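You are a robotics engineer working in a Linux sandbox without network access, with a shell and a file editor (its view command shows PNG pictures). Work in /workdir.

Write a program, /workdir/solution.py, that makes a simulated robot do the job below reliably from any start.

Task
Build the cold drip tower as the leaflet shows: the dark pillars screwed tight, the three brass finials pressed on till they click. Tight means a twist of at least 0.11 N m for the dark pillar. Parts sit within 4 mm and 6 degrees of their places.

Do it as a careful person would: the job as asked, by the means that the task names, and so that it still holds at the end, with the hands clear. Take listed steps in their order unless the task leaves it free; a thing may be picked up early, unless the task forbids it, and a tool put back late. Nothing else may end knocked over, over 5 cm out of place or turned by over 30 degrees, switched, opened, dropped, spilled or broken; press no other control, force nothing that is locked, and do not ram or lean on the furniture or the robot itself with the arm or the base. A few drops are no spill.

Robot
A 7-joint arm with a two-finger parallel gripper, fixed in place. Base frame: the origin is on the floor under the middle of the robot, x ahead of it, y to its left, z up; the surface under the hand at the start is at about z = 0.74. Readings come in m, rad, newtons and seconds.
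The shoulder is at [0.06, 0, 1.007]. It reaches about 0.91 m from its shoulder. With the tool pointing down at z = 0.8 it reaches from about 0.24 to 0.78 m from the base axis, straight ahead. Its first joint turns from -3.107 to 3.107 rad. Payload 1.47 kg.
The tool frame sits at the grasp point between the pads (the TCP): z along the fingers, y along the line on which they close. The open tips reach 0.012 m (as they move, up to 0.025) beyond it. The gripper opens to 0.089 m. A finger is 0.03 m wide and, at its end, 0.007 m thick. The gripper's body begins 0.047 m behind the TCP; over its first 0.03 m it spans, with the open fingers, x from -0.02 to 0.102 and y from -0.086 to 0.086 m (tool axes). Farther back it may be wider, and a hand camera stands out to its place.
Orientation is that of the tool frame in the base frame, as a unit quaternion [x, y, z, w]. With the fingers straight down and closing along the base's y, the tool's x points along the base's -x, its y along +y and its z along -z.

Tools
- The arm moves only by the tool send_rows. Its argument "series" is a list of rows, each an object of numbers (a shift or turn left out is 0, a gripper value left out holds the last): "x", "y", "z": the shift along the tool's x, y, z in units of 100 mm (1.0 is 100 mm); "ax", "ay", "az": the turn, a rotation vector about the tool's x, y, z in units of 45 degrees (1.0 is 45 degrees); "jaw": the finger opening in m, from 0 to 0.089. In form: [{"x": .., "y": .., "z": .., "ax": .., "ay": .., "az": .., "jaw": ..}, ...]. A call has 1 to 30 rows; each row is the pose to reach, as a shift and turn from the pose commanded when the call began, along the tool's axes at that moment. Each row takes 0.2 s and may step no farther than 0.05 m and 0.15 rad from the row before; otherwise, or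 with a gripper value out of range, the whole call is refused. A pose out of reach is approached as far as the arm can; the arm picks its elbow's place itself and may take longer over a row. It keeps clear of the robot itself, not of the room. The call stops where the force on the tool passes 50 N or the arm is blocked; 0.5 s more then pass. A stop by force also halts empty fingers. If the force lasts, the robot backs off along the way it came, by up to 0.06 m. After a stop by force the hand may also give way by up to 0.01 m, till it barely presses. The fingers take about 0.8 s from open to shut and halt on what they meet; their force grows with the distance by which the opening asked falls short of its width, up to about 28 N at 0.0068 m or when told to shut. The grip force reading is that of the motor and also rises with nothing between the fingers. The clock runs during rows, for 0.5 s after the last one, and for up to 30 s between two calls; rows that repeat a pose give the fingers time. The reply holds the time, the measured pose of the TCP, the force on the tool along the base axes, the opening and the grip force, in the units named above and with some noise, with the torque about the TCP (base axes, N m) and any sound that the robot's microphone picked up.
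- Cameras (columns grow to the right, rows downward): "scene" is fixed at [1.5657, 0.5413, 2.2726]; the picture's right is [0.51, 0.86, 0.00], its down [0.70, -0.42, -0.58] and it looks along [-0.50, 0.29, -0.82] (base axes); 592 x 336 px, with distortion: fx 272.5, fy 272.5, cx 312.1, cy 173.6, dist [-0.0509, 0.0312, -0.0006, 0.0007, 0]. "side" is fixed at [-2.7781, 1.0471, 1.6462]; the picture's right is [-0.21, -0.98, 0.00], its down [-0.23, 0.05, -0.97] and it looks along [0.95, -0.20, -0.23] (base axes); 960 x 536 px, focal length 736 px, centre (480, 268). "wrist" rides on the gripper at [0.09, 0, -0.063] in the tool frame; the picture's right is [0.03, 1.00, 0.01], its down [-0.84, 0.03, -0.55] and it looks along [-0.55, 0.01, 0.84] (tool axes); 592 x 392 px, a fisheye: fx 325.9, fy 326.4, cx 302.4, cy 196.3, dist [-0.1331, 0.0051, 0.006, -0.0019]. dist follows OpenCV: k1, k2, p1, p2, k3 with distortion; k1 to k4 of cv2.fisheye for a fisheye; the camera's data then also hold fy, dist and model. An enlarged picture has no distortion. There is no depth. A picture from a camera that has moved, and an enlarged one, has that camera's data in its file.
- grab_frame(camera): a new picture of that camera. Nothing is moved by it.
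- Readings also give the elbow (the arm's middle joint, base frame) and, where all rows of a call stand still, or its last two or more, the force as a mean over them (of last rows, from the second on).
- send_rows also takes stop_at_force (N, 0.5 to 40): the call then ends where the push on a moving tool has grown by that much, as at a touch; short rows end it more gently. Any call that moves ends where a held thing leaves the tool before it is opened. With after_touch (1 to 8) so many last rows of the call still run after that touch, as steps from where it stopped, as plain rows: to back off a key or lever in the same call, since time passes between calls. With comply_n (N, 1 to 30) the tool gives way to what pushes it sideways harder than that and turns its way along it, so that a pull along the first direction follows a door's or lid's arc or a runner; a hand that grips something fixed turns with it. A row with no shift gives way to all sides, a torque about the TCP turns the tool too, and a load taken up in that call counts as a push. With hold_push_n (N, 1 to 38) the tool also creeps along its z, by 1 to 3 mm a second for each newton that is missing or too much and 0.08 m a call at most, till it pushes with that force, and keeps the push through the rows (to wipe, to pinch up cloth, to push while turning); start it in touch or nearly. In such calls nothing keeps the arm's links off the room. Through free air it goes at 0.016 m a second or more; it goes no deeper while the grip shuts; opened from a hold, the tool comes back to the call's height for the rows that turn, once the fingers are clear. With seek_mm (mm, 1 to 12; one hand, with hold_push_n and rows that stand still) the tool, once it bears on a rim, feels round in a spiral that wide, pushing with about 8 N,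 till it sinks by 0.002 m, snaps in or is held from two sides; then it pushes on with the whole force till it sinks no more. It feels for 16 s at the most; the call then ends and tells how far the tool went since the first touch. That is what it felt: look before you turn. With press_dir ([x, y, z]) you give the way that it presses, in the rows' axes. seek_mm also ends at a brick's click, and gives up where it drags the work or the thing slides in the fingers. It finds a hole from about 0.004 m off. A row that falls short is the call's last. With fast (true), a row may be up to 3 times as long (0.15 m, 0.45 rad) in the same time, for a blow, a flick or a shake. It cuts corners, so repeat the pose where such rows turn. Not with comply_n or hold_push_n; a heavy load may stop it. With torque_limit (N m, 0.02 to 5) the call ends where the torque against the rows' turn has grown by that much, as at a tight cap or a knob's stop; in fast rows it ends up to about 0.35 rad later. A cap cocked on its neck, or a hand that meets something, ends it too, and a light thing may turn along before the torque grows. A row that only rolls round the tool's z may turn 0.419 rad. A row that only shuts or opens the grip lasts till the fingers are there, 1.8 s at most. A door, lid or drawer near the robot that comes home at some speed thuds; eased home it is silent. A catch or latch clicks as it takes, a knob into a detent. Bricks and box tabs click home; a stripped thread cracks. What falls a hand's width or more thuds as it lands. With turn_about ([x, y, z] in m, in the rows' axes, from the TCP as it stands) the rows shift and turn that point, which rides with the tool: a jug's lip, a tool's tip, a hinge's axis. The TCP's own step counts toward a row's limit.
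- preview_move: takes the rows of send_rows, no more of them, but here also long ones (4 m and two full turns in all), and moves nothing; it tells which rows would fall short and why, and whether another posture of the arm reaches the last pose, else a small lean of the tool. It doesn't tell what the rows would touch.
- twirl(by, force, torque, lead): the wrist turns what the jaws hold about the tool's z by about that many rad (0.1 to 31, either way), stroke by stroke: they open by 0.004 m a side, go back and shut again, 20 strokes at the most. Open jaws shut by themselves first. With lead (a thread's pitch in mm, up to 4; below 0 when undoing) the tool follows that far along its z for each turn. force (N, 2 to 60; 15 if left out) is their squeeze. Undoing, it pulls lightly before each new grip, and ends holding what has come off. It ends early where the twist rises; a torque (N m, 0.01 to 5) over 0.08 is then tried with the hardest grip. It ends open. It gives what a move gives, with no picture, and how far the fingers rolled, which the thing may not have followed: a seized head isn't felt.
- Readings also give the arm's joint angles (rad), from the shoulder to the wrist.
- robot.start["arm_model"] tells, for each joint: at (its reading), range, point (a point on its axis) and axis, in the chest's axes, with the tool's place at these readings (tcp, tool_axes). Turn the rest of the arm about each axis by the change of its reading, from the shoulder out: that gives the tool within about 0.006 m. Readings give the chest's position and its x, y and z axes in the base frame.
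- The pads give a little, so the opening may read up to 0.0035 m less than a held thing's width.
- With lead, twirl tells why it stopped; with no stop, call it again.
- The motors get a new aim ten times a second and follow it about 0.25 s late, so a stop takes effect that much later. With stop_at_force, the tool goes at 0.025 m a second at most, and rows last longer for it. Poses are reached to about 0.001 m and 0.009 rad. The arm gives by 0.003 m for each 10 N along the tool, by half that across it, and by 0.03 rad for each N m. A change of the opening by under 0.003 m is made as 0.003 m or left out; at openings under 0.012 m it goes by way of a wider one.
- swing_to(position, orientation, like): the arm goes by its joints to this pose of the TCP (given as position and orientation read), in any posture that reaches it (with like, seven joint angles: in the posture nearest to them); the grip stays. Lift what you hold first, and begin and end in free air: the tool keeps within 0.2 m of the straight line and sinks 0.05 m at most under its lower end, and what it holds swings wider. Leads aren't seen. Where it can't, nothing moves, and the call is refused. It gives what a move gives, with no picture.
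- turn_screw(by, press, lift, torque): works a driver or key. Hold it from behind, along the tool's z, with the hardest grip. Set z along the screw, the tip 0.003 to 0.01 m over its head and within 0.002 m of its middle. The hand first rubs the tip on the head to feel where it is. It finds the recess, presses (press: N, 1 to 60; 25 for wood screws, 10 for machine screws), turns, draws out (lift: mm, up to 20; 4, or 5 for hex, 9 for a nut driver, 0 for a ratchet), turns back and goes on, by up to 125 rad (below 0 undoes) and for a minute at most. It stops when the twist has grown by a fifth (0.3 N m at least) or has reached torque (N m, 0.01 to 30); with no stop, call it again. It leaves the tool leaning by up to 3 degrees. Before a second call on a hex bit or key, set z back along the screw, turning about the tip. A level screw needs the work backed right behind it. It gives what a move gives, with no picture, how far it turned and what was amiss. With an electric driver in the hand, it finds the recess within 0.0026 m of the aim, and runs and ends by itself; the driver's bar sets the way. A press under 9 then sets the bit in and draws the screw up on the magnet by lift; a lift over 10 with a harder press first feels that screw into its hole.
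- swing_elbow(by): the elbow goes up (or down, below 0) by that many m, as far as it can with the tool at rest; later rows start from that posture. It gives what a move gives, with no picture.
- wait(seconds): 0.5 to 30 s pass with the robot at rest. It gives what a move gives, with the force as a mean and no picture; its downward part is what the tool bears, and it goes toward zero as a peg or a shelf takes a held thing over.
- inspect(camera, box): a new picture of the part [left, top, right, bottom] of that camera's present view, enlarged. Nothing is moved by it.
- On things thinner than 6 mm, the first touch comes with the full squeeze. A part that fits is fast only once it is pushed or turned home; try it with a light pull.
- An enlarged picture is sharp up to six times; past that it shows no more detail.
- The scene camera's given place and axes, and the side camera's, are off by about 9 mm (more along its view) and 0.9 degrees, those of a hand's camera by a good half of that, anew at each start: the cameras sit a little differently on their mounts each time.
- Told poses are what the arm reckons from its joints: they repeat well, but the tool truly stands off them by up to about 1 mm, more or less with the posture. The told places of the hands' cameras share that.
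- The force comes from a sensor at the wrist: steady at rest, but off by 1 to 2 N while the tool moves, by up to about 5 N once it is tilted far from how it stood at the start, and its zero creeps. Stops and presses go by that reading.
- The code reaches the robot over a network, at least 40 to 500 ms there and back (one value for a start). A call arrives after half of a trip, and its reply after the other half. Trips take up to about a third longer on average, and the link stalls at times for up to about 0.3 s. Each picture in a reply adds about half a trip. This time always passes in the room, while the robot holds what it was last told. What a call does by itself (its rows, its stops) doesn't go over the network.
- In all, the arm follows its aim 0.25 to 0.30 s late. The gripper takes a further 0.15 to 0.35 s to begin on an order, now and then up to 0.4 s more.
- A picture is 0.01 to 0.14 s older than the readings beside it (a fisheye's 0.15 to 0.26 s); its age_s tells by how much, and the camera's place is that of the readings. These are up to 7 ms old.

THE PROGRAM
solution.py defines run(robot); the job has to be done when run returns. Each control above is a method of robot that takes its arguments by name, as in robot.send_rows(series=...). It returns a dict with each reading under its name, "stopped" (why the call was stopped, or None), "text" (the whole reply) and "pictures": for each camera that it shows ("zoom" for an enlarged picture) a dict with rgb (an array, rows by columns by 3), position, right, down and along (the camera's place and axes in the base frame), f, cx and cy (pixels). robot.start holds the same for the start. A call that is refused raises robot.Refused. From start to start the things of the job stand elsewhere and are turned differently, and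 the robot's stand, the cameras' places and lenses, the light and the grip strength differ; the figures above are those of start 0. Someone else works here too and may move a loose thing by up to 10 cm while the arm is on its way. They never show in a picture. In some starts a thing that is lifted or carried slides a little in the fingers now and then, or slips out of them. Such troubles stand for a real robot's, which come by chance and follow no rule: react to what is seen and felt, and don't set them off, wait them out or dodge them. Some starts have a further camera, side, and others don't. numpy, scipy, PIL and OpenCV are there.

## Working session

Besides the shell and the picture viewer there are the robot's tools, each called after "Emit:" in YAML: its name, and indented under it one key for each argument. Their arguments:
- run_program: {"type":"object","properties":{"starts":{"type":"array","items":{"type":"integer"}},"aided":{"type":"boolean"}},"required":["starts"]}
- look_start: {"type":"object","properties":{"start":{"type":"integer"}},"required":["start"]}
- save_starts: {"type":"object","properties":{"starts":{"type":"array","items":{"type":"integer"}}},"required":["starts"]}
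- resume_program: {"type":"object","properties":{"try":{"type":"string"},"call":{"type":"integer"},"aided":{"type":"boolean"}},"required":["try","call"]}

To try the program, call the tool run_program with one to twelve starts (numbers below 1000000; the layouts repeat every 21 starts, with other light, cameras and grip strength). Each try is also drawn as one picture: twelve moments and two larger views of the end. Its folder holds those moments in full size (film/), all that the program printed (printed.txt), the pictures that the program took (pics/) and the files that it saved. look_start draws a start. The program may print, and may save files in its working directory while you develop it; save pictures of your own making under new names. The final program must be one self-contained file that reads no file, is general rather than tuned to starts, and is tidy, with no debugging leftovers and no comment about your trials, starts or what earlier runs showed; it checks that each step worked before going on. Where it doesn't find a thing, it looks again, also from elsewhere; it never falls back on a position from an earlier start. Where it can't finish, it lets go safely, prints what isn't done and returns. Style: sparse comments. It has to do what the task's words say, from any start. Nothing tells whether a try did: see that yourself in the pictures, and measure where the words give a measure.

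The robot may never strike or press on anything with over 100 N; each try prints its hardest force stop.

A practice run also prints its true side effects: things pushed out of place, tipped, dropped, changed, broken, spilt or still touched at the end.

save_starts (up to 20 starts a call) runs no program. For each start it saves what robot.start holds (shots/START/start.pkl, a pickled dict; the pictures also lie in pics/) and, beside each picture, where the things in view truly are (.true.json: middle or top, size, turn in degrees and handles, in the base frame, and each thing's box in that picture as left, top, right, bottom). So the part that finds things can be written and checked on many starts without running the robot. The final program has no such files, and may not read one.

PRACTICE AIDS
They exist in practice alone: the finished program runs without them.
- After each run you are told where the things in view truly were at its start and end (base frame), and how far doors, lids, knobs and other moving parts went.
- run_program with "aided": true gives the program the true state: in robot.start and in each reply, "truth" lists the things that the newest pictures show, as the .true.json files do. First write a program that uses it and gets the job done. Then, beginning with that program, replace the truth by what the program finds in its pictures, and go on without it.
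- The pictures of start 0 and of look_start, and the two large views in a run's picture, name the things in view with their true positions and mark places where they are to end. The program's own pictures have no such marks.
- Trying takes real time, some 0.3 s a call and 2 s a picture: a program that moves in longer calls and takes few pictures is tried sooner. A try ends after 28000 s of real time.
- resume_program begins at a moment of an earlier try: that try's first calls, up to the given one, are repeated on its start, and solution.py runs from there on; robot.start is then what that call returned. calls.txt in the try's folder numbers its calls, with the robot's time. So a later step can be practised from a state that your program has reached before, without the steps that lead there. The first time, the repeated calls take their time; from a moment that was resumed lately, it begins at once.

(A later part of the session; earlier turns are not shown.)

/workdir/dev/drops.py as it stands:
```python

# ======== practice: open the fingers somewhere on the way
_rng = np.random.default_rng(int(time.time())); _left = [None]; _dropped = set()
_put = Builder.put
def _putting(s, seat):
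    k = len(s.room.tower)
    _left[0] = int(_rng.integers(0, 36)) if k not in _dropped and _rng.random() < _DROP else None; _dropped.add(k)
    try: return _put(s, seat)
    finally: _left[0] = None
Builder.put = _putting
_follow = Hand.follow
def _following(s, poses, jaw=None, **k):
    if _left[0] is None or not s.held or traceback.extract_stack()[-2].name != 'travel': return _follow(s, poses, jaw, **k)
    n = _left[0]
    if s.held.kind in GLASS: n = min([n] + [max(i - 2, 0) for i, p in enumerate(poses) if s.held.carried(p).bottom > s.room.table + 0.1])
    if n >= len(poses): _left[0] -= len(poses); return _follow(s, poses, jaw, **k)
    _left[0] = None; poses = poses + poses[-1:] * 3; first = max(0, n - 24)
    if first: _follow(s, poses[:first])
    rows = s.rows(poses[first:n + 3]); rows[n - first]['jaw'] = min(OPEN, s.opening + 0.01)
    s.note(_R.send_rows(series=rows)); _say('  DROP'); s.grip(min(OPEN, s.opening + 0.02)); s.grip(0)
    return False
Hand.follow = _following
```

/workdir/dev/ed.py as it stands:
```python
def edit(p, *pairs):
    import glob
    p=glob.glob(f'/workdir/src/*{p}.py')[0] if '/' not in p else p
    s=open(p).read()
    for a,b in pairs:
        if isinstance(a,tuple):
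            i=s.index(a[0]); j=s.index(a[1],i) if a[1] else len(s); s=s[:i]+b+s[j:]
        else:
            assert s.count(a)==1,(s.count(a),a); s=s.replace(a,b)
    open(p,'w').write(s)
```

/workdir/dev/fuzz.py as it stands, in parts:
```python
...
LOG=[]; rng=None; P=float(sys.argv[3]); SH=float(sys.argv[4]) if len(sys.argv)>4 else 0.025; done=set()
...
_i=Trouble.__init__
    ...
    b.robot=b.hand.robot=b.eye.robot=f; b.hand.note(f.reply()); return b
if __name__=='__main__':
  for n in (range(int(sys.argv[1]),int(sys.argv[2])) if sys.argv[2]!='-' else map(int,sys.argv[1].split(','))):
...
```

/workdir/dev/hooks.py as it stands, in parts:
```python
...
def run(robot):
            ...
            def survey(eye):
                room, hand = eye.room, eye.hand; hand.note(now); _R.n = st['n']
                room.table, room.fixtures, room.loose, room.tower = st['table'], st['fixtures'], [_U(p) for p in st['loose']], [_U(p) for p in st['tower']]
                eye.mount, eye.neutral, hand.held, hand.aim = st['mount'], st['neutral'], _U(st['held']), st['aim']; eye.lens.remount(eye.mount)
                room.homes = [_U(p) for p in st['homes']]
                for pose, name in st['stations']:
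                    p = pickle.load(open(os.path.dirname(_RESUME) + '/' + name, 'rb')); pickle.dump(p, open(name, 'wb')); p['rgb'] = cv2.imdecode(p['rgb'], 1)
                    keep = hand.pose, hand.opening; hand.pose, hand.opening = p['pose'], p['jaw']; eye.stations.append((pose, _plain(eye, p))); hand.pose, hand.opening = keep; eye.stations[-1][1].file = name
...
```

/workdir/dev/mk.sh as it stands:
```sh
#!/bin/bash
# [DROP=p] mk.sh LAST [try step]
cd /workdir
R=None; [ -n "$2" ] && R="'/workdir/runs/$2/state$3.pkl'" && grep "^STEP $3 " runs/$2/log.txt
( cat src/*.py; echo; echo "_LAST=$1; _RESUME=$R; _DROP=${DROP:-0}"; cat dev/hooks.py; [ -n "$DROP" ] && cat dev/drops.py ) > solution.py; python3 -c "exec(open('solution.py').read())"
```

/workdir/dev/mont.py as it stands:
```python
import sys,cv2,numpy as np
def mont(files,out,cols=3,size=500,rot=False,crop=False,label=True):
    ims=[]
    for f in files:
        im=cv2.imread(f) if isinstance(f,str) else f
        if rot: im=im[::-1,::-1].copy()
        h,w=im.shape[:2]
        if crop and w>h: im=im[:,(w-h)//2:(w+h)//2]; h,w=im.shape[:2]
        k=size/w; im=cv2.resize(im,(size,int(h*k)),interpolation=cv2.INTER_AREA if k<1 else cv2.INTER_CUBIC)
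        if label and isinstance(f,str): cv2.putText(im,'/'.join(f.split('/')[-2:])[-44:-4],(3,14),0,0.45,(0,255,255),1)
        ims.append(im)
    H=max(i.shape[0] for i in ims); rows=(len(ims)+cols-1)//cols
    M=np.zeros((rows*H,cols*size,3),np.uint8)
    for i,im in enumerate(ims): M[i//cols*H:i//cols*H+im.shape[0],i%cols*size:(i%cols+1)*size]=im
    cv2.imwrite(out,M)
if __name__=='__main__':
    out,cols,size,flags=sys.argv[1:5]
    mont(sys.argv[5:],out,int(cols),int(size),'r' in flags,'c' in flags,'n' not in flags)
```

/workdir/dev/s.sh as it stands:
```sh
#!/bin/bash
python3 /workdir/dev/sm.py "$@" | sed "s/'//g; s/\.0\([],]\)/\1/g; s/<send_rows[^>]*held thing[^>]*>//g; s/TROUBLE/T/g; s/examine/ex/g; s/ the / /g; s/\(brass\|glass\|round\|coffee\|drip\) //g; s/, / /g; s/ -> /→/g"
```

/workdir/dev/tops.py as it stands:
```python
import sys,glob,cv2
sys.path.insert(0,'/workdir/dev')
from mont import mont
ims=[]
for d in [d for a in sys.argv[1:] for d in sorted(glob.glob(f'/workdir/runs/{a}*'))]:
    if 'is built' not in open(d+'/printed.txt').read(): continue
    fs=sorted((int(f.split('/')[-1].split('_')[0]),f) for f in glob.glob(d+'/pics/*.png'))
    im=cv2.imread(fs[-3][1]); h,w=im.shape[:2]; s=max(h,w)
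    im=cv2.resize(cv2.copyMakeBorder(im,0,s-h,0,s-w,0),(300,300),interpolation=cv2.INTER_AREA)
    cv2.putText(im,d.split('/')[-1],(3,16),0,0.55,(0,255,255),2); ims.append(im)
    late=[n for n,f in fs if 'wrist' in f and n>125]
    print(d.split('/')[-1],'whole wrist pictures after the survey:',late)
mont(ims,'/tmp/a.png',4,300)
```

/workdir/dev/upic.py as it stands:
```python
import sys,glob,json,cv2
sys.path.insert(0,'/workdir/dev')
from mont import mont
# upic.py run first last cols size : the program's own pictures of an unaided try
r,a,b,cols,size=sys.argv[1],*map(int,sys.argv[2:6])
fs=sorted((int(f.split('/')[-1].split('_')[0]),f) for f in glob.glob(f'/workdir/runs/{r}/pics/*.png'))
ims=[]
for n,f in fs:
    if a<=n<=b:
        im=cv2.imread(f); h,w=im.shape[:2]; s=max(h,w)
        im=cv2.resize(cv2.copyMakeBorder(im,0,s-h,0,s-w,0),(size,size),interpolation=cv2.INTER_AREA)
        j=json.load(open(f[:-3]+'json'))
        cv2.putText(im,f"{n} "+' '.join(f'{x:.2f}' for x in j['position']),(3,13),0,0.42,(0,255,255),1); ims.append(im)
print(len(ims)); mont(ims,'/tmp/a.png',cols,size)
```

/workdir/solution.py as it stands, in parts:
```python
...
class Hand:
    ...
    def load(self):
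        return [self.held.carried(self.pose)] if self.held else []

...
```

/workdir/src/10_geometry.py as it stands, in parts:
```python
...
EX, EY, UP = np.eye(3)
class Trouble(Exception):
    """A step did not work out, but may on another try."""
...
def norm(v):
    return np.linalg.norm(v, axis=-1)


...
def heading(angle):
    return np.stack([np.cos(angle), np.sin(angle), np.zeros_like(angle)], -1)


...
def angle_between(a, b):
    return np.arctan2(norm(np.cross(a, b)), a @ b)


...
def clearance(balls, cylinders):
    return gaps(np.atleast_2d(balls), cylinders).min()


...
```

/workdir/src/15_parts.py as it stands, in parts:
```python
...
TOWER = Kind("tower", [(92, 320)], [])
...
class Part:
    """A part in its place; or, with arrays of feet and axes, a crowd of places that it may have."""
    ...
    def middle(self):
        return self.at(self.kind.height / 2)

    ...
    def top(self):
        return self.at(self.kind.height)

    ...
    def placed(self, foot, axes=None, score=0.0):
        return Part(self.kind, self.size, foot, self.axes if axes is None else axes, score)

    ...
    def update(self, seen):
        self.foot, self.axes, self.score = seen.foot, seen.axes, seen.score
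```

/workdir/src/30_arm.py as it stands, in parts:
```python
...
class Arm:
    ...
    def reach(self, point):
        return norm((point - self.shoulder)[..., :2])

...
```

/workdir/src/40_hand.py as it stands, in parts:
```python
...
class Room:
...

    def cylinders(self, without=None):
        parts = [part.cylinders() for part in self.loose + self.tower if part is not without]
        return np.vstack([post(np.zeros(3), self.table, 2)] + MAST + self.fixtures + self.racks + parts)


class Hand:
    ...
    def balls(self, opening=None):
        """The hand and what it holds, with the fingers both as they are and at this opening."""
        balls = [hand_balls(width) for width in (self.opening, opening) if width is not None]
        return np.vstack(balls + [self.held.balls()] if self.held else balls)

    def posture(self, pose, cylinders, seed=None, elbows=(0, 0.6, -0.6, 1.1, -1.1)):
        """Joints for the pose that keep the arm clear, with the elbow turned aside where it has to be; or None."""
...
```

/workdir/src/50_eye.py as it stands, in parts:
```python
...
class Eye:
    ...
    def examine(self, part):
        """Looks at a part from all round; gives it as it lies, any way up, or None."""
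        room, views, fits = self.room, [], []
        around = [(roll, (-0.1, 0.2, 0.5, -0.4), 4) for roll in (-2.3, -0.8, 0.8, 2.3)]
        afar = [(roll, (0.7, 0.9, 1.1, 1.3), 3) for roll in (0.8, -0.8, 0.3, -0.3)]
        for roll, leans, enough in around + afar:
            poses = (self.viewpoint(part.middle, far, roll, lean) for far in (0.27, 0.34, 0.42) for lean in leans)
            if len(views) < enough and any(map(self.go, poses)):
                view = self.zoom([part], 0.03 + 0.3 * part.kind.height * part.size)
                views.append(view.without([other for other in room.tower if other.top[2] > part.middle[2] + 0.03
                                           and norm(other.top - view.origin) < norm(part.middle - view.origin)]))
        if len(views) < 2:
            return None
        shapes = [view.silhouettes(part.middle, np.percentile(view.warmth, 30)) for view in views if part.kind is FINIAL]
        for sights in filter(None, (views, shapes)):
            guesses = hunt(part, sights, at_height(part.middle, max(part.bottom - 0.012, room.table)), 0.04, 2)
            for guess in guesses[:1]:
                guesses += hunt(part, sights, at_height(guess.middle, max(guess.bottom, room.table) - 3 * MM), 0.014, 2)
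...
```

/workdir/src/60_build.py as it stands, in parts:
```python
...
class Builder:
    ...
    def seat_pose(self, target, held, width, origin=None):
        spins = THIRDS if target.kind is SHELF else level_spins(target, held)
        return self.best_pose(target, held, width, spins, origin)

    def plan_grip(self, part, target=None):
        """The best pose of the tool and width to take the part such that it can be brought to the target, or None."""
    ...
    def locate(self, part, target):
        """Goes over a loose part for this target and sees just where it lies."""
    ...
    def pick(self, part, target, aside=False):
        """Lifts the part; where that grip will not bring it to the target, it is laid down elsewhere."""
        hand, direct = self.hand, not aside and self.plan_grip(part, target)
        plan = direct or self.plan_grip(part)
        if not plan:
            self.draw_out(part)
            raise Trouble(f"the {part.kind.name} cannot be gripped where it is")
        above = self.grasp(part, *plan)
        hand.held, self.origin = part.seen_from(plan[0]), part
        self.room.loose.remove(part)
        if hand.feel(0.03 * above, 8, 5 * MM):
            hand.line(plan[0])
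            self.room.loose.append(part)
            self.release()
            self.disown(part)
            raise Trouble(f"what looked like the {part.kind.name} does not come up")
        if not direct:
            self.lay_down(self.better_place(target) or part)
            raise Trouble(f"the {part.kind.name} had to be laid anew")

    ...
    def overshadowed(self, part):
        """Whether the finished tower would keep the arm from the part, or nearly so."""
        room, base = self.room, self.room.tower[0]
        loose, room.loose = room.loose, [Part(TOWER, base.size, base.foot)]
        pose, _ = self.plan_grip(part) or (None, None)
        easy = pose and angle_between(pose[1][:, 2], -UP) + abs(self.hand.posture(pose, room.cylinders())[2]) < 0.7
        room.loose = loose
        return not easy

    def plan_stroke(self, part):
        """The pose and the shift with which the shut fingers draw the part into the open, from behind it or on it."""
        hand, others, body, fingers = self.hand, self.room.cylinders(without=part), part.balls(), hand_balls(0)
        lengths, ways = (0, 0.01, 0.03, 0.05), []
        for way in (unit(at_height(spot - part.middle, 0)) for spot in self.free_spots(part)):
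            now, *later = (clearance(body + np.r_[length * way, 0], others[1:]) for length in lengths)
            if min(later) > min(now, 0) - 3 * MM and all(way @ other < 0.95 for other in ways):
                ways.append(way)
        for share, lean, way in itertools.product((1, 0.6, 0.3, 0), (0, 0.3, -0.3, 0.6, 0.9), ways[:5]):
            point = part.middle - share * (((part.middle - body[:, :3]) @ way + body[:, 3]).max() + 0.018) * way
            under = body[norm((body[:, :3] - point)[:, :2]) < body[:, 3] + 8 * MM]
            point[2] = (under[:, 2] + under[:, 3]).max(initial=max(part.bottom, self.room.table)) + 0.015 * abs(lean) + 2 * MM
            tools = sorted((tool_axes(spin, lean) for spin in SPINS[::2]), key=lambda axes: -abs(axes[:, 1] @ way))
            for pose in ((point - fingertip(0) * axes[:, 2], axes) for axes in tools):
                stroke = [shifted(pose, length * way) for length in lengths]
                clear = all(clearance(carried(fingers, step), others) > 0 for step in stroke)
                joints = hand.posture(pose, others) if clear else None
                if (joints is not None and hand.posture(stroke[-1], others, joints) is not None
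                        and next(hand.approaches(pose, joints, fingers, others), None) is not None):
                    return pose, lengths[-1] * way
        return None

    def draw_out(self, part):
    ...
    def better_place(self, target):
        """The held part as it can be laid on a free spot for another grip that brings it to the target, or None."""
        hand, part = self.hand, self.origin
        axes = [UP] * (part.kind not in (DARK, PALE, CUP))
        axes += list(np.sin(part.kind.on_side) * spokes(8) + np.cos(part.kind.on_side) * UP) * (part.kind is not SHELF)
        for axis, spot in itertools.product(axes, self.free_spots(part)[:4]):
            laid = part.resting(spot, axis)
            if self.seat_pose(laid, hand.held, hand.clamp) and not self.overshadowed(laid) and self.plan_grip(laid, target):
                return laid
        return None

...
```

```bash
cd /workdir && grep -n "rest=" src/15_parts.py | cut -c1-60,100-200; (timeout 500 python3 dev/t_exam.py 040 043 044 > /tmp/exam_old.txt 2>&1); python3 - <<'E'
exec(open('dev/ed.py').read())
edit('eye',
('''        room, views, fits = self.room, [], []
        around =''','''        room, views, fits = self.room, [], []
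        covers = room.tower + [other for other in room.loose if other.top[2] > part.top[2] + 0.04]
        around ='''),
('''[other for other in room.tower if other.top[2] > part.middle[2] + 0.03''','''[other for other in covers if other.top[2] > part.middle[2] + 0.03'''))
edit('hand',
('''    def cylinders(self, without=None):''','''    @contextlib.contextmanager
    def supposing(self, loose):
        """For plans that are made as if these were the loose parts."""
        real, self.loose = self.loose, loose
        yield
        self.loose = real

    def cylinders(self, without=None):'''))
edit('build',
(('''        loose, room.loose = room.loose, [Part(TOWER''','''    def plan_stroke'''),
'''        with room.supposing([Part(TOWER, base.size, base.foot)]):
            pose, _ = self.plan_grip(part) or (None, None)
            return not pose or angle_between(pose[1][:, 2], -UP) + abs(self.hand.posture(pose, room.cylinders())[2]) >= 0.7

    def neighbours(self, part):
        """The parts that lie on the bare table next to this one, the nearest first."""
        others = [other for other in self.room.loose if other is not part and not other.kind.rest]
        others.sort(key=lambda other: norm(other.middle - part.middle))
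        return [other for other in others if norm(other.middle - part.middle) < 0.18]

    def blocks(self, blocker, part):
        """Whether it is this one alone that keeps the hand from the part."""
        others = [other for other in self.room.loose if other is not blocker]
        with self.room.supposing(others + [blocker]):
            if self.plan_grip(part):
                return False
        with self.room.supposing(others):
            return bool(self.plan_grip(part))

    def make_room(self, part):
        """Sets a neighbour aside that keeps the hand from the part, or else draws the part into the open."""
        for other in self.neighbours(part):
            if len(self.failed) < 7 and self.blocks(other, part) and self.plan_grip(other):
                self.locate(other, None)
                return self.pick(other, None, aside=True)
        self.draw_out(part)

'''),
('''        if not plan:
            self.draw_out(part)
''','''        if not plan:
            (self.draw_out if aside else self.make_room)(part)
'''),
('''            if self.seat_pose(laid, hand.held, hand.clamp) and not self.overshadowed(laid) and self.plan_grip(laid, target):
''','''            if (self.seat_pose(laid, hand.held, hand.clamp) and not self.overshadowed(laid) and self.plan_grip(laid, target)
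                    and not any(self.blocks(laid, other) for other in self.neighbours(laid))):
'''))
E
python3 dev/t119.py 2>&1 | grep -v "    fit"; wc -l /tmp/exam_old.txt
```

```text
41:            count=3, rest=10, holds=[(21, 104, 80), (21, =5)
44:            count=3, rest=20, holds=[(21, 116, 90), (21, 
49:             tints=[(35, 10, True), (74, 10, True)], counry=23)
57:           tints=[(12, 45, True), (23, 49, True)], rest=2ntry=12)
(628, 631, 634, 637) (0.0, '[713.0,389.0,747.0]', '[-0.98,0.2,0.07]', 'reach', np.float64(0.759869199923604), 'racks', 0)
  grip False
  stroke ('[727.3,392.5,767.7]', '[0.14,0.77,-0.62]', '[-31.0,-39.3,0.0]')
  grip without globe [0.29,-0.06,-0.96]
  and without fixtures [0.29,-0.06,-0.96]
(662, 665, 668, 671) (0.0, '[685.0,353.0,746.0]', '[-0.97,0.25,0.07]', 'reach', np.float64(0.7175070354649797), 'racks', 0)
  grip False
  stroke ('[714.1,351.9,768.2]', '[-0.1,0.56,-0.83]', '[-45.1,-21.6,0.0]')
  grip without globe [-0.0,0.0,-1.0]
  and without fixtures [-0.0,0.0,-1.0]
(697, 700, 703, 706) (0.0, '[645.0,350.0,747.0]', '[-0.77,0.64,0.07]', 'reach', np.float64(0.6819533410016059), 'racks', 0)
  grip False
  stroke None
  grip without globe [-0.0,-0.0,-1.0]
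  and without fixtures [-0.0,-0.0,-1.0]
(735, 738, 741, 744) (0.0, '[645.0,350.0,747.0]', '[-0.76,0.64,0.07]', 'reach', np.float64(0.6818409777774017), 'racks', 0)
  grip False
  stroke None
  grip without globe [0.0,-0.0,-1.0]
  and without fixtures [0.0,-0.0,-1.0]
24 /tmp/exam_old.txt
```

```bash
cd /workdir && (timeout 550 python3 dev/t_exam.py 040 043 044 > /tmp/exam_new.txt 2>&1); diff /tmp/exam_old.txt /tmp/exam_new.txt | head -20; wc -l /tmp/exam_new.txt; nproc
```

```text
24 /tmp/exam_new.txt
2
```

```bash
cd /workdir && cat > dev/fuzz2.py <<'E'
# fuzz2.py first last 0 : kinematic builds in which parts lie close to a neighbour when their turn comes
src=open('/workdir/dev/fuzz.py').read(); head,tail=src.split("if __name__=='__main__':")
exec(head)
_in2=Builder.install
def _crowd(s,seat):
    room=s.room; part=next((p for p in room.loose if p.kind is seat.kind),None)
    if part and not part.kind.rest and rng.random()<0.5:
        for _ in range(3000):
            q=part.placed(part.foot+rng.uniform(0.02,0.13)*heading(rng.uniform(-4,4)))
            others=[o for o in room.loose if o is not part and not o.kind.rest]
            if not others: break
            g=clearance(q.balls(),np.vstack([o.cylinders() for o in others]))
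            if 0.002<g<0.025 and clearance(q.balls(),room.cylinders(without=part)[1:])>0.002 and 0.28<s.hand.arm.reach(q.middle)<0.78:
                part.update(q); LOG.append(f'~{g*1e3:.0f}'); break
    return _in2(s,seat)
Builder.install=_crowd
_do=Builder.draw_out
def _draw(s,p): LOG.append('<DRAW>'); return _do(s,p)
Builder.draw_out=_draw
def _t(s,*a): _i(s,*a); LOG.append('<'+a[0].replace('the ','').replace(' had to be laid anew','!').replace('brass ','').replace('glass ','')+'>')
Trouble.__init__=_t
exec("if __name__=='__main__':"+tail)
E
(OMP_NUM_THREADS=1 timeout 560 python3 dev/fuzz2.py 0 11 0 > /tmp/f1.txt 2>&1 &) ; OMP_NUM_THREADS=1 timeout 560 python3 dev/fuzz2.py 11 21 0 > /tmp/f2.txt 2>&1; sleep 10; cat /tmp/f1.txt /tmp/f2.txt | cut -c1-420
```

```text
0 L0 r0.44 s0.97 26s ok 
1 L1 r0.51 s0.93 28s ok 
2 L2 r0.38 s1.03 28s ok 
3 L3 r0.55 s1.05 35s ok 
4 L4 r0.54 s1.05 41s ok 10 <there is no clear way for hand> <there is no clear way for hand> 
5 L5 r0.57 s0.93 41s ok 1 <globe!> |13 <finial!> 
6 L6 r0.53 s0.96 35s ok 12 <DRAW> <finial cannot be gripped where it is> ~18 
7 L7 r0.52 s0.94 25s ok 13 <globe!> 
8 L8 r0.49 s1.06 34s ok 12 <finial!> 
9 L9 r0.54 s0.94 25s ok 
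11 L11 r0.51 s1.04 33s ok 
12 L12 r0.43 s1.05 30s ok 
13 L13 r0.54 s1.05 30s ok 
14 L14 r0.48 s1.06 43s ok 1 <finial!> 
15 L15 r0.38 s1.08 29s STUCK there is no glass carafe where one seemed to be 1 <finial!> |4 SEEK <carafe!> <carafe!> <carafe!> <carafe!> <carafe!> <carafe!> <carafe!> <carafe!> <carafe!> <carafe!> <carafe!> <carafe!> <carafe!> <there is no carafe where one seemed to be> 
16 L16 r0.40 s0.97 28s ok 
17 L17 r0.50 s0.99 34s ok 14 <globe cover!> 
18 L18 r0.47 s0.96 29s ok 
19 L19 r0.44 s1.03 27s ok 
20 L20 r0.49 s0.95 29s ok 1 <finial!> 
```

```bash
cd /workdir && sed -i 's/rng.random()<0.5/rng.random()<1/; s/0.002<g<0.025/0.0<g<0.015/; s/\[1:\])>0.002/[1:])>0.0/; s/uniform(0.02,0.13)/uniform(0.02,0.2)/' dev/fuzz2.py && (OMP_NUM_THREADS=1 timeout 565 python3 dev/fuzz2.py 21 36 0 > /tmp/f1.txt 2>&1 &) ; OMP_NUM_THREADS=1 timeout 565 python3 dev/fuzz2.py 37 53 0 > /tmp/f2.txt 2>&1; sleep 5; cat /tmp/f1.txt /tmp/f2.txt | sed 's/ cannot be gripped where it is/?/g' | cut -c1-330
```

```text
21 L0 r0.46 s0.95 26s ok 13 <finial!> ~11 |14 <finial!> 
22 L1 r0.50 s0.94 29s ok 
23 L2 r0.40 s1.03 32s ok 12 <globe!> ~11 |13 <globe!> ~7 
24 L3 r0.57 s1.08 41s ok 12 <globe!> ~0 |13 <globe!> ~10 |14 <finial!> 
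25 L4 r0.52 s1.00 35s ok 13 <finial!> ~4 
26 L5 r0.54 s0.99 43s ok 12 <globe cover!> ~7 |13 <DRAW> <finial?> ~2 |14 <globe cover!> 
27 L6 r0.53 s0.96 38s ok 8 <DRAW> <finial?> <DRAW> <finial?> <DRAW> <finial?> |12 <finial!> ~11 |14 <globe!> 
28 L7 r0.53 s0.92 31s ok 12 <globe!> ~9 |14 <globe!> 
29 L8 r0.47 s1.00 33s ok 12 <DRAW> <finial?> <finial!> ~9 |13 <tower is not where it was> ~5 |14 <globe cover!> 
30 L9 r0.51 s0.95 29s ok 13 <globe cover!> ~11 |14 <finial!> 
31 L10 r0.45 s1.07 32s ok 12 <finial!> ~5 |13 <globe cover!> ~8 |14 <finial!> 
32 L11 r0.51 s1.08 33s ok 14 <finial!> 
33 L12 r0.45 s1.07 35s ok 13 <globe!> ~6 |14 <finial!> 
34 L13 r0.49 s1.08 31s ok 13 <finial!> ~1 |14 <globe cover!> 
35 L14 r0.45 s1.02 39s ok 8 <finial!> |13 <globe!> ~7 
37 L16 r0.40 s0.95 30s ok 12 <globe!> ~9 |14 <finial!> 
38 L17 r0.48 s1.05 34s ok 12 <DRAW> <finial?> <finial!> ~0 |13 <DRAW> <finial?> ~15 
39 L18 r0.49 s0.94 36s ok 12 <finial!> ~12 
40 L19 r0.45 s1.06 29s ok 13 <globe!> ~14 
41 L20 r0.52 s0.98 34s ok 1 <finial!> |12 <finial!> ~13 |14 <globe cover!> 
42 L0 r0.45 s0.92 28s ok 
43 L1 r0.50 s0.95 33s ok 12 <finial!> ~13 
44 L2 r0.37 s0.99 30s ok 14 <globe!> <finial!> 
45 L3 r0.58 s1.08 44s ok 12 <globe!> ~13 |13 <globe!> ~11 |14 <finial!> 
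46 L4 r0.55 s1.08 41s ok 13 <globe cover!> ~10 
47 L5 r0.57 s1.00 48s ok 12 <finial!> ~12 |13 <finial!> ~5 |16 <there is no clear way for hand> 
48 L6 r0.53 s0.93 41s ok 8 <DRAW> <finial?> <DRAW> <finial?> |12 <finial!> ~4 |13 <globe cover!> ~12 |14 <globe!> 
49 L7 r0.52 s0.97 29s ok 12 <globe!> ~9 |14 <globe!> 
50 L8 r0.51 s1.01 34s ok 13 <globe!> ~1 |14 <globe!> 
51 L9 r0.55 s0.95 27s ok 14 <globe cover!> 
52 L10 r0.43 s1.06 29s ok 13 <finial!> ~2 |14 <globe cover!> 
```

```bash
cd /workdir && sed -i "s/_U(st\['held'\]), st\['aim'\]; eye.lens/_U(st['held']), st['aim'] or hand.pose; eye.lens/" dev/hooks.py && python3 - <<'E'
import glob,pickle,numpy as np
r='050_start119'
pics=sorted(int(f.split('/')[-1].split('_')[0]) for f in glob.glob(f'runs/{r}/pics/*.png')); pics=[p for p in pics if p]
pc=[int(l.split()[0]) for l in open(f'runs/{r}/calls.txt') if l.split()[3] in('inspect','grab_frame')]
m=dict(zip(pics,pc)); print(m[572],m[706])
st=pickle.load(open('runs/051_start119/state14.pkl','rb'))
for p in st['tower'][-2:]+st['loose']: print(p[0],np.round(p[2],3))
st['aim']=None; pickle.dump(st,open('runs/051_start119/state99.pkl','wb'))
E
dev/mk.sh 20 051_start119 99; grep -n "^_LAST" solution.py
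```

```text
521 651
brass finial [ 0.574 -0.118  1.038]
brass finial [ 0.469 -0.059  1.038]
globe cover [0.395 0.328 0.737]
glass globe [0.632 0.39  0.737]
brass drip cup [ 0.471 -0.494  0.762]
brass finial [0.546 0.294 0.746]
1943:_LAST=20; _RESUME='/workdir/runs/051_start119/state99.pkl'; _DROP=0
```

```bash
cd /workdir && python3 - <<'E'
import pickle,numpy as np
st=pickle.load(open('runs/051_start119/state99.pkl','rb'))
p=list(st['loose'][-1]); p[2]=np.array([0.655,0.325,0.746]); st['loose'][-1]=tuple(p)
pickle.dump(st,open('runs/051_start119/state99.pkl','wb'))
E
```

```text
(no output)
```

Emit:
resume_program:
  try: "050_start119"
  call: 521

```text
start 119: the program ran to its end; ended at 1768 s after 218 calls; force stops 0; side effects: none; picture: runs/052_start119/film.png
truly, at the start (base frame, m): tower base middle [0.506, -0.12, 0.756], turned 151.0 degrees; glass carafe middle [0.361, -0.036, 0.786], turned -90.0 degrees; round shelf middle [0.386, 0.146, 0.756], turned -45.0 degrees; round shelf middle [0.574, 0.108, 0.756], turned -56.0 degrees; glass tube middle [0.213, -0.409, 0.782], turned -7.0 degrees; coffee basket middle [0.683, -0.237, 0.774], turned -111.0 degrees; pale pillar middle [0.575, -0.328, 0.838], turned -156.0 degrees; pale pillar middle [0.542, -0.364, 0.838], turned 103.0 degrees; pale pillar middle [0.539, -0.413, 0.838], turned 162.0 degrees; brass drip cup middle [0.471, -0.494, 0.789], turned 85.0 degrees; glass globe middle [0.632, 0.388, 0.792], turned -155.0 degrees; globe cover middle [0.394, 0.327, 0.755], turned 129.0 degrees; dark pillar middle [0.527, -0.289, 0.822], turned 46.0 degrees; dark pillar middle [0.501, -0.347, 0.822], turned 126.0 degrees; dark pillar middle [0.476, -0.404, 0.822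], turned -100.0 degrees; brass finial middle [0.54, 0.307, 0.747], turned -78.0 degrees
truly, at the end (base frame, m): tower base middle [0.505, -0.119, 0.756], turned 151.0 degrees; glass carafe middle [0.505, -0.119, 0.815], turned -110.0 degrees; round shelf middle [0.505, -0.119, 0.886], turned -89.0 degrees; round shelf middle [0.505, -0.119, 1.033], turned -89.0 degrees; glass tube middle [0.505, -0.119, 0.923], turned 53.0 degrees; coffee basket middle [0.505, -0.119, 0.941], turned -111.0 degrees; pale pillar middle [0.469, -0.06, 0.97], turned -137.0 degrees; pale pillar middle [0.574, -0.118, 0.97], turned -157.0 degrees; pale pillar middle [0.472, -0.18, 0.97], turned -179.0 degrees; brass drip cup middle [0.506, -0.12, 1.029], turned 125.0 degrees; glass globe middle [0.506, -0.12, 1.095], turned 161.0 degrees; globe cover middle [0.506, -0.12, 1.158], turned 78.0 degrees; dark pillar middle [0.575, -0.118, 0.831], turned -95.0 degrees; dark pillar middle [0.47, -0.06, 0.831], turned -21.0 degrees; dark pillar middle [0.472, -0.18, 0.831], turned 83.0 degrees; brass finial middle [0.469, -0.059, 1.051], turned 158.0 degrees
The tower is built.
```

Emit:
resume_program:
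  try: "050_start119"
  call: 651

```text
start 119: the program ran to its end; ended at 1959 s after 162 calls; force stops 0; side effects: none; picture: runs/053_start119/film.png
truly, at the start (base frame, m): tower base middle [0.506, -0.12, 0.756], turned 151.0 degrees; glass carafe middle [0.361, -0.036, 0.786], turned -90.0 degrees; round shelf middle [0.386, 0.146, 0.756], turned -45.0 degrees; round shelf middle [0.574, 0.108, 0.756], turned -56.0 degrees; glass tube middle [0.213, -0.409, 0.782], turned -7.0 degrees; coffee basket middle [0.683, -0.237, 0.774], turned -111.0 degrees; pale pillar middle [0.575, -0.328, 0.838], turned -156.0 degrees; pale pillar middle [0.542, -0.364, 0.838], turned 103.0 degrees; pale pillar middle [0.539, -0.413, 0.838], turned 162.0 degrees; brass drip cup middle [0.471, -0.494, 0.789], turned 85.0 degrees; glass globe middle [0.632, 0.388, 0.792], turned -155.0 degrees; globe cover middle [0.394, 0.327, 0.755], turned 129.0 degrees; dark pillar middle [0.527, -0.289, 0.822], turned 46.0 degrees; dark pillar middle [0.501, -0.347, 0.822], turned 126.0 degrees; dark pillar middle [0.476, -0.404, 0.822], turned -100.0 degrees; brass finial middle [0.54, 0.307, 0.747], turned -78.0 degrees
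truly, at the end (base frame, m): tower base middle [0.505, -0.119, 0.756], turned 151.0 degrees; glass carafe middle [0.505, -0.119, 0.815], turned -110.0 degrees; round shelf middle [0.505, -0.119, 0.886], turned -89.0 degrees; round shelf middle [0.505, -0.119, 1.033], turned -89.0 degrees; glass tube middle [0.505, -0.119, 0.923], turned 53.0 degrees; coffee basket middle [0.505, -0.119, 0.941], turned -111.0 degrees; pale pillar middle [0.469, -0.06, 0.97], turned -137.0 degrees; pale pillar middle [0.574, -0.118, 0.97], turned -157.0 degrees; pale pillar middle [0.471, -0.18, 0.97], turned -179.0 degrees; brass drip cup middle [0.505, -0.12, 1.029], turned 125.0 degrees; glass globe middle [0.505, -0.12, 1.095], turned 157.0 degrees; globe cover middle [0.505, -0.12, 1.158], turned 74.0 degrees; dark pillar middle [0.575, -0.118, 0.831], turned -95.0 degrees; dark pillar middle [0.47, -0.06, 0.831], turned -21.0 degrees; dark pillar middle [0.472, -0.18, 0.831], turned 83.0 degrees; brass finial middle [0.469, -0.06, 1.051], turned 158.0 degrees
The tower is built.
```

```bash
cd /workdir && cat src/*.py > solution.py; dev/s.sh 052 | cut -c1-1500; dev/s.sh 053 | cut -c1-1500
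```

```text
052_start119 |14fin <ex 560 finial (0.62 [650,336,747] 85)→None [(0.3 [700,368,784] 78)]> <T 560 there is no finial where one seemed to be> <ex 597 finial (0.6 [714,387,755] 127)→(0 [713,389,747] 85)> <ex 609 finial (0 [713,389,747] 85)→(0 [713,389,746] 85)> -0.4 <T 626 globe had to be laid anew> <grasp 641 finial lean 0.30 pitch 1.20 w 20> 3.4 snap@28 |15cup 0.5 |16glo 0.1 |17cov 0.1 <END 763> 

053_start119 |14fin <ex 558 finial (0.62 [650,336,747] 85)→(0 [645,350,747] 85)> -0.6 <T 577 globe had to be laid anew> 3.0 snap@28 |15cup 0.4 |16glo -0.2 |17cov 0.4 <END 707> 
```

```bash
cd /workdir && cat src/*.py > solution.py && python3 -m py_compile solution.py && cp solution.py dev/final_v3.py && wc -l solution.py && grep -c "practice hooks" solution.py
```

```text
1941 solution.py
0
```

Emit:
run_program:
  starts: [124,125,126,127,128,129,130]
  aided: false

```text
start 124: the program ran to its end; ended at 1321 s after 620 calls; force stops 0; side effects: none; picture: runs/054_start124/film.png
truly, at the start (base frame, m): tower base middle [0.499, -0.069, 0.756], turned -107.0 degrees; glass carafe middle [0.354, -0.133, 0.786], turned 108.0 degrees; round shelf middle [0.343, 0.192, 0.758], turned 63.0 degrees; round shelf middle [0.514, 0.235, 0.758], turned -32.0 degrees; glass tube middle [0.29, -0.321, 0.783], turned 102.0 degrees; coffee basket middle [0.376, -0.261, 0.775], turned -163.0 degrees; pale pillar middle [0.627, -0.26, 0.838], turned 58.0 degrees; pale pillar middle [0.606, -0.306, 0.838], turned -148.0 degrees; pale pillar middle [0.608, -0.387, 0.838], turned -151.0 degrees; brass drip cup middle [0.563, -0.438, 0.789], turned 69.0 degrees; glass globe middle [0.263, 0.386, 0.792], turned -36.0 degrees; globe cover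 middle [0.543, 0.431, 0.755], turned 60.0 degrees; dark pillar middle [0.575, -0.226, 0.823], turned 23.0 degrees; dark pillar middle [0.562, -0.287, 0.823], turned -165.0 degrees; dark pillar middle [0.549, -0.349, 0.823], turned 66.0 degrees; brass finial middle [0.468, 0.394, 0.748], turned 143.0 degrees
truly, at the end (base frame, m): tower base middle [0.498, -0.068, 0.756], turned -107.0 degrees; glass carafe middle [0.498, -0.069, 0.816], turned 118.0 degrees; round shelf middle [0.498, -0.068, 0.886], turned 13.0 degrees; round shelf middle [0.498, -0.068, 1.033], turned -107.0 degrees; glass tube middle [0.499, -0.068, 0.923], turned 143.0 degrees; coffee basket middle [0.498, -0.068, 0.942], turned -121.0 degrees; pale pillar middle [0.447, -0.115, 0.971], turned 58.0 degrees; pale pillar middle [0.483, 0.0, 0.971], turned -58.0 degrees; pale pillar middle [0.564, -0.089, 0.971], turned -121.0 degrees; brass drip cup middle [0.498, -0.069, 1.029], turned 98.0 degrees; glass globe middle [0.498, -0.069, 1.096], turned -107.0 degrees; globe cover middle [0.498, -0.07, 1.159], turned 10.0 degrees; dark pillar middle [0.483, -0.001, 0.831], turned -109.0 degrees; dark pillar middle [0.447, -0.115, 0.831], turned 44.0 degrees; dark pillar middle [0.564, -0.089, 0.831], turned -114.0 degrees; brass finial middle [0.564, -0.089, 1.051], turned -113.0 degrees
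The tower is built.

start 125: the program ran to its end; ended at 1319 s after 640 calls; force stops 0; side effects: none; picture: runs/054_start125/film.png
truly, at the start (base frame, m): tower base middle [0.441, 0.316, 0.748], turned 25.0 degrees; glass carafe middle [0.412, 0.06, 0.775], turned -60.0 degrees; round shelf middle [0.174, 0.398, 0.751], turned 169.0 degrees; round shelf middle [0.319, 0.526, 0.751], turned -3.0 degrees; glass tube middle [0.004, 0.596, 0.772], turned -13.0 degrees; coffee basket middle [0.524, -0.067, 0.765], turned -51.0 degrees; pale pillar middle [0.593, 0.19, 0.822], turned -16.0 degrees; pale pillar middle [0.624, 0.148, 0.822], turned -77.0 degrees; pale pillar middle [0.694, 0.083, 0.822], turned 91.0 degrees; brass drip cup middle [0.723, 0.022, 0.778], turned -118.0 degrees; glass globe middle [0.304, 0.182, 0.78], turned 47.0 degrees; globe cover middle [0.26, 0.632, 0.747], turned -51.0 degrees; dark pillar middle [0.558, 0.121, 0.808], turned 67.0 degrees; dark pillar middle [0.602, 0.085, 0.808], turned -149.0 degrees; dark pillar middle [0.646, 0.049, 0.808], turned 43.0 degrees; brass finial middle [0.526, 0.466, 0.74], turned -32.0 degrees
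truly, at the end (base frame, m): tower base middle [0.44, 0.317, 0.748], turned 25.0 degrees; glass carafe middle [0.44, 0.316, 0.802], turned -20.0 degrees; round shelf middle [0.441, 0.316, 1.0], turned 145.0 degrees; round shelf middle [0.441, 0.317, 0.866], turned -95.0 degrees; glass tube middle [0.441, 0.316, 0.9], turned -72.0 degrees; coffee basket middle [0.442, 0.317, 0.917], turned -1.0 degrees; pale pillar middle [0.504, 0.311, 0.943], turned 44.0 degrees; pale pillar middle [0.404, 0.265, 0.943], turned -48.0 degrees; pale pillar middle [0.414, 0.374, 0.943], turned 121.0 degrees; brass drip cup middle [0.441, 0.315, 0.996], turned -88.0 degrees; glass globe middle [0.44, 0.315, 1.056], turned 81.0 degrees; globe cover middle [0.441, 0.316, 1.114], turned -85.0 degrees; dark pillar middle [0.414, 0.374, 0.816], turned -166.0 degrees; dark pillar middle [0.503, 0.311, 0.816], turned 151.0 degrees; brass finial middle [0.504, 0.311, 1.016], turned -123.0 degrees; brass finial middle [0.404, 0.265, 1.016], turned -120.0 degrees
The tower is built.

start 126: the program ran to its end; ended at 1393 s after 670 calls; force stops 0; side effects: none; picture: runs/054_start126/film.png
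truly, at the start (base frame, m): tower base middle [0.337, 0.348, 0.757], turned -113.0 degrees; glass carafe middle [-0.123, 0.547, 0.784], turned 74.0 degrees; round shelf middle [0.09, 0.398, 0.759], turned -10.0 degrees; round shelf middle [0.239, 0.595, 0.759], turned 16.0 degrees; glass tube middle [0.435, 0.212, 0.78], turned 79.0 degrees; coffee basket middle [0.553, 0.114, 0.773], turned -125.0 degrees; pale pillar middle [0.534, 0.349, 0.83], turned -130.0 degrees; pale pillar middle [0.572, 0.285, 0.83], turned 84.0 degrees; pale pillar middle [0.612, 0.255, 0.83], turned 25.0 degrees; brass drip cup middle [0.669, 0.214, 0.786], turned -3.0 degrees; glass globe middle [0.616, 0.046, 0.789], turned 121.0 degrees; globe cover middle [-0.03, 0.424, 0.756], turned 100.0 degrees; dark pillar middle [0.492, 0.286, 0.816], turned -107.0 degrees; dark pillar middle [0.541, 0.257, 0.816], turned 3.0 degrees; dark pillar middle [0.59, 0.228, 0.816], turned -109.0 degrees; brass finial middle [-0.041, 0.678, 0.749], turned -73.0 degrees
truly, at the end (base frame, m): tower base middle [0.336, 0.347, 0.757], turned -114.0 degrees; glass carafe middle [0.336, 0.347, 0.81], turned -1.0 degrees; round shelf middle [0.336, 0.347, 0.873], turned 7.0 degrees; round shelf middle [0.337, 0.347, 1.006], turned -53.0 degrees; glass tube middle [0.337, 0.347, 0.907], turned 119.0 degrees; coffee basket middle [0.336, 0.347, 0.923], turned -54.0 degrees; pale pillar middle [0.394, 0.322, 0.949], turned -120.0 degrees; pale pillar middle [0.329, 0.409, 0.949], turned 154.0 degrees; pale pillar middle [0.286, 0.31, 0.949], turned 55.0 degrees; brass drip cup middle [0.337, 0.347, 1.002], turned 37.0 degrees; glass globe middle [0.336, 0.347, 1.062], turned 169.0 degrees; globe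 cover middle [0.336, 0.347, 1.119], turned 51.0 degrees; dark pillar middle [0.329, 0.409, 0.824], turned -139.0 degrees; dark pillar middle [0.286, 0.31, 0.824], turned -40.0 degrees; dark pillar middle [0.394, 0.323, 0.824], turned 171.0 degrees; brass finial middle [0.394, 0.322, 1.022], turned -122.0 degrees
The tower is built.

start 127: the program ran to its end; ended at 1319 s after 607 calls; force stops 0; side effects: none; picture: runs/054_start127/film.png
truly, at the start (base frame, m): tower base middle [0.53, 0.183, 0.757], turned -60.0 degrees; glass carafe middle [0.133, 0.48, 0.784], turned -32.0 degrees; round shelf middle [0.243, 0.317, 0.76], turned 31.0 degrees; round shelf middle [0.418, 0.419, 0.76], turned -3.0 degrees; glass tube middle [0.647, -0.223, 0.781], turned 143.0 degrees; coffee basket middle [0.373, 0.145, 0.773], turned 145.0 degrees; pale pillar middle [0.633, 0.113, 0.83], turned -120.0 degrees; pale pillar middle [0.694, 0.063, 0.83], turned -136.0 degrees; pale pillar middle [0.734, 0.047, 0.83], turned -155.0 degrees; brass drip cup middle [0.801, -0.016, 0.787], turned 4.0 degrees; glass globe middle [0.472, 0.009, 0.789], turned -123.0 degrees; globe cover middle [0.202, 0.631, 0.756], turned -104.0 degrees; dark pillar middle [0.622, 0.049, 0.816], turned -76.0 degrees; dark pillar middle [0.672, 0.022, 0.816], turned -66.0 degrees; dark pillar middle [0.721, -0.004, 0.816], turned 14.0 degrees; brass finial middle [0.354, 0.571, 0.749], turned -178.0 degrees
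truly, at the end (base frame, m): tower base middle [0.531, 0.183, 0.757], turned -59.0 degrees; glass carafe middle [0.53, 0.184, 0.81], turned -82.0 degrees; round shelf middle [0.531, 0.183, 0.873], turned -59.0 degrees; round shelf middle [0.53, 0.183, 1.005], turned -60.0 degrees; glass tube middle [0.532, 0.183, 0.907], turned -176.0 degrees; coffee basket middle [0.532, 0.183, 0.923], turned 86.0 degrees; pale pillar middle [0.531, 0.121, 0.949], turned -100.0 degrees; pale pillar middle [0.584, 0.214, 0.949], turned -86.0 degrees; pale pillar middle [0.477, 0.214, 0.949], turned -125.0 degrees; brass drip cup middle [0.529, 0.182, 1.001], turned 4.0 degrees; glass globe middle [0.529, 0.182, 1.061], turned -104.0 degrees; globe cover middle [0.529, 0.182, 1.117], turned -166.0 degrees; dark pillar middle [0.584, 0.215, 0.824], turned 168.0 degrees; dark pillar middle [0.477, 0.214, 0.824], turned -175.0 degrees; dark pillar middle [0.531, 0.121, 0.824], turned -114.0 degrees; brass finial middle [0.585, 0.214, 1.021], turned 132.0 degrees
The tower is built.

start 128: the program ran to its end; ended at 1307 s after 606 calls; force stops 0; side effects: none; picture: runs/054_start128/film.png
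truly, at the start (base frame, m): tower base middle [0.448, 0.057, 0.762], turned -82.0 degrees; glass carafe middle [0.455, -0.345, 0.791], turned -8.0 degrees; round shelf middle [0.354, 0.228, 0.762], turned 101.0 degrees; round shelf middle [0.564, 0.258, 0.759], turned -55.0 degrees; glass tube middle [0.461, -0.149, 0.787], turned -90.0 degrees; coffee basket middle [0.507, -0.213, 0.78], turned -122.0 degrees; pale pillar middle [0.667, -0.132, 0.842], turned 77.0 degrees; pale pillar middle [0.642, -0.176, 0.842], turned 5.0 degrees; pale pillar middle [0.684, -0.216, 0.842], turned 149.0 degrees; brass drip cup middle [0.67, -0.323, 0.794], turned -50.0 degrees; glass globe middle [0.283, 0.466, 0.797], turned -90.0 degrees; globe cover middle [0.402, 0.563, 0.761], turned 73.0 degrees; dark pillar middle [0.594, -0.131, 0.826], turned 24.0 degrees; dark pillar middle [0.607, -0.191, 0.826], turned -35.0 degrees; dark pillar middle [0.621, -0.25, 0.826], turned 94.0 degrees; brass finial middle [0.51, 0.487, 0.754], turned -35.0 degrees
truly, at the end (base frame, m): tower base middle [0.447, 0.058, 0.762], turned -82.0 degrees; glass carafe middle [0.447, 0.057, 0.82], turned 42.0 degrees; round shelf middle [0.447, 0.057, 1.031], turned 38.0 degrees; round shelf middle [0.447, 0.058, 0.888], turned -82.0 degrees; glass tube middle [0.446, 0.057, 0.924], turned -46.0 degrees; coffee basket middle [0.447, 0.056, 0.942], turned -86.0 degrees; pale pillar middle [0.421, -0.005, 0.97], turned 82.0 degrees; pale pillar middle [0.406, 0.111, 0.97], turned -15.0 degrees; pale pillar middle [0.514, 0.067, 0.97], turned -172.0 degrees; brass drip cup middle [0.448, 0.057, 1.027], turned -11.0 degrees; glass globe middle [0.447, 0.057, 1.092], turned -141.0 degrees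; globe cover middle [0.447, 0.056, 1.153], turned 23.0 degrees; dark pillar middle [0.514, 0.066, 0.835], turned 116.0 degrees; dark pillar middle [0.406, 0.111, 0.835], turned 22.0 degrees; dark pillar middle [0.422, -0.005, 0.835], turned -169.0 degrees; brass finial middle [0.514, 0.067, 1.049], turned -85.0 degrees
The tower is built.

start 129: the program ran to its end; ended at 1444 s after 652 calls; force stops 0; side effects: none; picture: runs/054_start129/film.png
truly, at the start (base frame, m): tower base middle [0.601, 0.195, 0.768], turned -63.0 degrees; glass carafe middle [0.488, -0.093, 0.799], turned -4.0 degrees; round shelf middle [0.304, 0.271, 0.77], turned -87.0 degrees; round shelf middle [0.476, 0.362, 0.77], turned -7.0 degrees; glass tube middle [0.357, 0.091, 0.795], turned -173.0 degrees; coffee basket middle [0.485, 0.112, 0.787], turned 30.0 degrees; pale pillar middle [0.723, 0.031, 0.852], turned -143.0 degrees; pale pillar middle [0.74, -0.003, 0.852], turned 57.0 degrees; pale pillar middle [0.807, -0.063, 0.852], turned -152.0 degrees; brass drip cup middle [0.82, -0.137, 0.802], turned -23.0 degrees; glass globe middle [0.093, 0.408, 0.805], turned 148.0 degrees; globe cover middle [0.249, 0.524, 0.767], turned 25.0 degrees; dark pillar middle [0.658, 0.01, 0.836], turned -87.0 degrees; dark pillar middle [0.699, -0.04, 0.836], turned -19.0 degrees; dark pillar middle [0.74, -0.09, 0.836], turned -122.0 degrees; brass finial middle [0.171, 0.445, 0.759], turned -169.0 degrees
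truly, at the end (base frame, m): tower base middle [0.6, 0.194, 0.768], turned -63.0 degrees; glass carafe middle [0.6, 0.194, 0.829], turned 36.0 degrees; round shelf middle [0.6, 0.194, 0.901], turned -63.0 degrees; round shelf middle [0.6, 0.194, 1.052], turned 57.0 degrees; glass tube middle [0.6, 0.193, 0.94], turned -156.0 degrees; coffee basket middle [0.601, 0.194, 0.959], turned 173.0 degrees; pale pillar middle [0.54, 0.233, 0.988], turned -53.0 degrees; pale pillar middle [0.597, 0.123, 0.988], turned 66.0 degrees; pale pillar middle [0.664, 0.226, 0.988], turned -122.0 degrees; brass drip cup middle [0.601, 0.193, 1.048], turned 7.0 degrees; glass globe middle [0.6, 0.193, 1.117], turned 79.0 degrees; globe cover middle [0.599, 0.193, 1.181], turned -46.0 degrees; dark pillar middle [0.664, 0.227, 0.845], turned -59.0 degrees; dark pillar middle [0.597, 0.123, 0.845], turned -63.0 degrees; dark pillar middle [0.541, 0.233, 0.845], turned -106.0 degrees; brass finial middle [0.54, 0.233, 1.071], turned 152.0 degrees
The tower is built.

start 130: the program ran to its end; ended at 1775 s after 780 calls; force stops 0; side effects: none; picture: runs/054_start130/film.png
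truly, at the start (base frame, m): tower base middle [0.506, -0.264, 0.755], turned 7.0 degrees; glass carafe middle [0.391, 0.196, 0.784], turned -43.0 degrees; round shelf middle [0.398, 0.046, 0.755], turned 85.0 degrees; round shelf middle [0.583, 0.017, 0.755], turned -46.0 degrees; glass tube middle [0.293, -0.418, 0.781], turned 32.0 degrees; coffee basket middle [0.343, -0.546, 0.773], turned 101.0 degrees; pale pillar middle [0.478, -0.436, 0.836], turned 74.0 degrees; pale pillar middle [0.468, -0.499, 0.836], turned -112.0 degrees; pale pillar middle [0.465, -0.585, 0.836], turned -137.0 degrees; brass drip cup middle [0.441, -0.657, 0.787], turned -124.0 degrees; glass globe middle [0.311, -0.208, 0.79], turned -88.0 degrees; globe cover middle [0.563, 0.291, 0.754], turned 32.0 degrees; dark pillar middle [0.426, -0.447, 0.82], turned -174.0 degrees; dark pillar middle [0.421, -0.509, 0.82], turned -55.0 degrees; dark pillar middle [0.416, -0.571, 0.82], turned -171.0 degrees; brass finial middle [0.478, 0.252, 0.746], turned -119.0 degrees
truly, at the end (base frame, m): tower base middle [0.505, -0.263, 0.755], turned 7.0 degrees; glass carafe middle [0.505, -0.263, 0.813], turned -167.0 degrees; round shelf middle [0.505, -0.263, 0.883], turned 7.0 degrees; round shelf middle [0.505, -0.263, 1.029], turned -113.0 degrees; glass tube middle [0.506, -0.263, 0.92], turned 62.0 degrees; coffee basket middle [0.505, -0.263, 0.939], turned 130.0 degrees; pale pillar middle [0.568, -0.29, 0.967], turned 104.0 degrees; pale pillar middle [0.451, -0.304, 0.967], turned -102.0 degrees; pale pillar middle [0.497, -0.194, 0.967], turned -97.0 degrees; brass drip cup middle [0.505, -0.264, 1.025], turned -105.0 degrees; glass globe middle [0.505, -0.264, 1.091],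 turned -63.0 degrees; globe cover middle [0.505, -0.264, 1.154], turned -32.0 degrees; dark pillar middle [0.497, -0.195, 0.829], turned 122.0 degrees; dark pillar middle [0.451, -0.305, 0.829], turned -133.0 degrees; dark pillar middle [0.569, -0.29, 0.829], turned 171.0 degrees; brass finial middle [0.568, -0.29, 1.047], turned 71.0 degrees
The tower is built.
```

```bash
cd /workdir && python3 dev/tops.py 050 054; cp /tmp/a.png /tmp/tops.png; sed -n 46,50p src/15_parts.py; n=$(ls runs/054_start126/pics | grep wrist.png | sed 's/_.*//' | sort -n | awk '$1>300' | head -1); python3 dev/upic.py 054_start126 $((n-30)) $((n+75)) 7 200
```

```text
050_start116 whole wrist pictures after the survey: []
050_start117 whole wrist pictures after the survey: []
050_start118 whole wrist pictures after the survey: [476, 484, 487, 490, 493, 496]
050_start120 whole wrist pictures after the survey: []
050_start121 whole wrist pictures after the survey: [172, 216, 721, 745, 753, 756, 759, 762, 765]
050_start122 whole wrist pictures after the survey: [560]
050_start123 whole wrist pictures after the survey: []
054_start124 whole wrist pictures after the survey: []
054_start125 whole wrist pictures after the survey: [167]
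054_start126 whole wrist pictures after the survey: [451, 456, 459, 462, 465, 468]
054_start127 whole wrist pictures after the survey: []
054_start128 whole wrist pictures after the survey: []
054_start129 whole wrist pictures after the survey: [309]
054_start130 whole wrist pictures after the survey: [265, 272, 275, 278, 281, 284, 314, 337, 344, 347, 350, 353, 356, 684, 691, 694, 697, 700, 703]
              [(22.4, 70, 180), (22.4, 85.8, 180), (36, 4.5, 80)], [(36.1, 5, 40), (22.4, 73, 83)],
              tints=[(22.4, 78, True), (22, 10, False)], holds=[(44.8, 84, 73), (72, 25, 8)], entry=7)
SHELF = Kind("round shelf", [(82, 10)], [(81.4, 9.7, 180), (21.2, 10, 180)], holes=[(4.8, 10)],
             tints=[(35, 10, True), (74, 10, True)], count=2, rest=15, holds=[(67, 7, 1.5)], entry=23)
TUBE = Kind("glass tube", [(19.5, 12), (28, 85)], [(28.2, 66, 180), (28.2, 76.2, 180)], [(28.1, 15, 84)],
26
```

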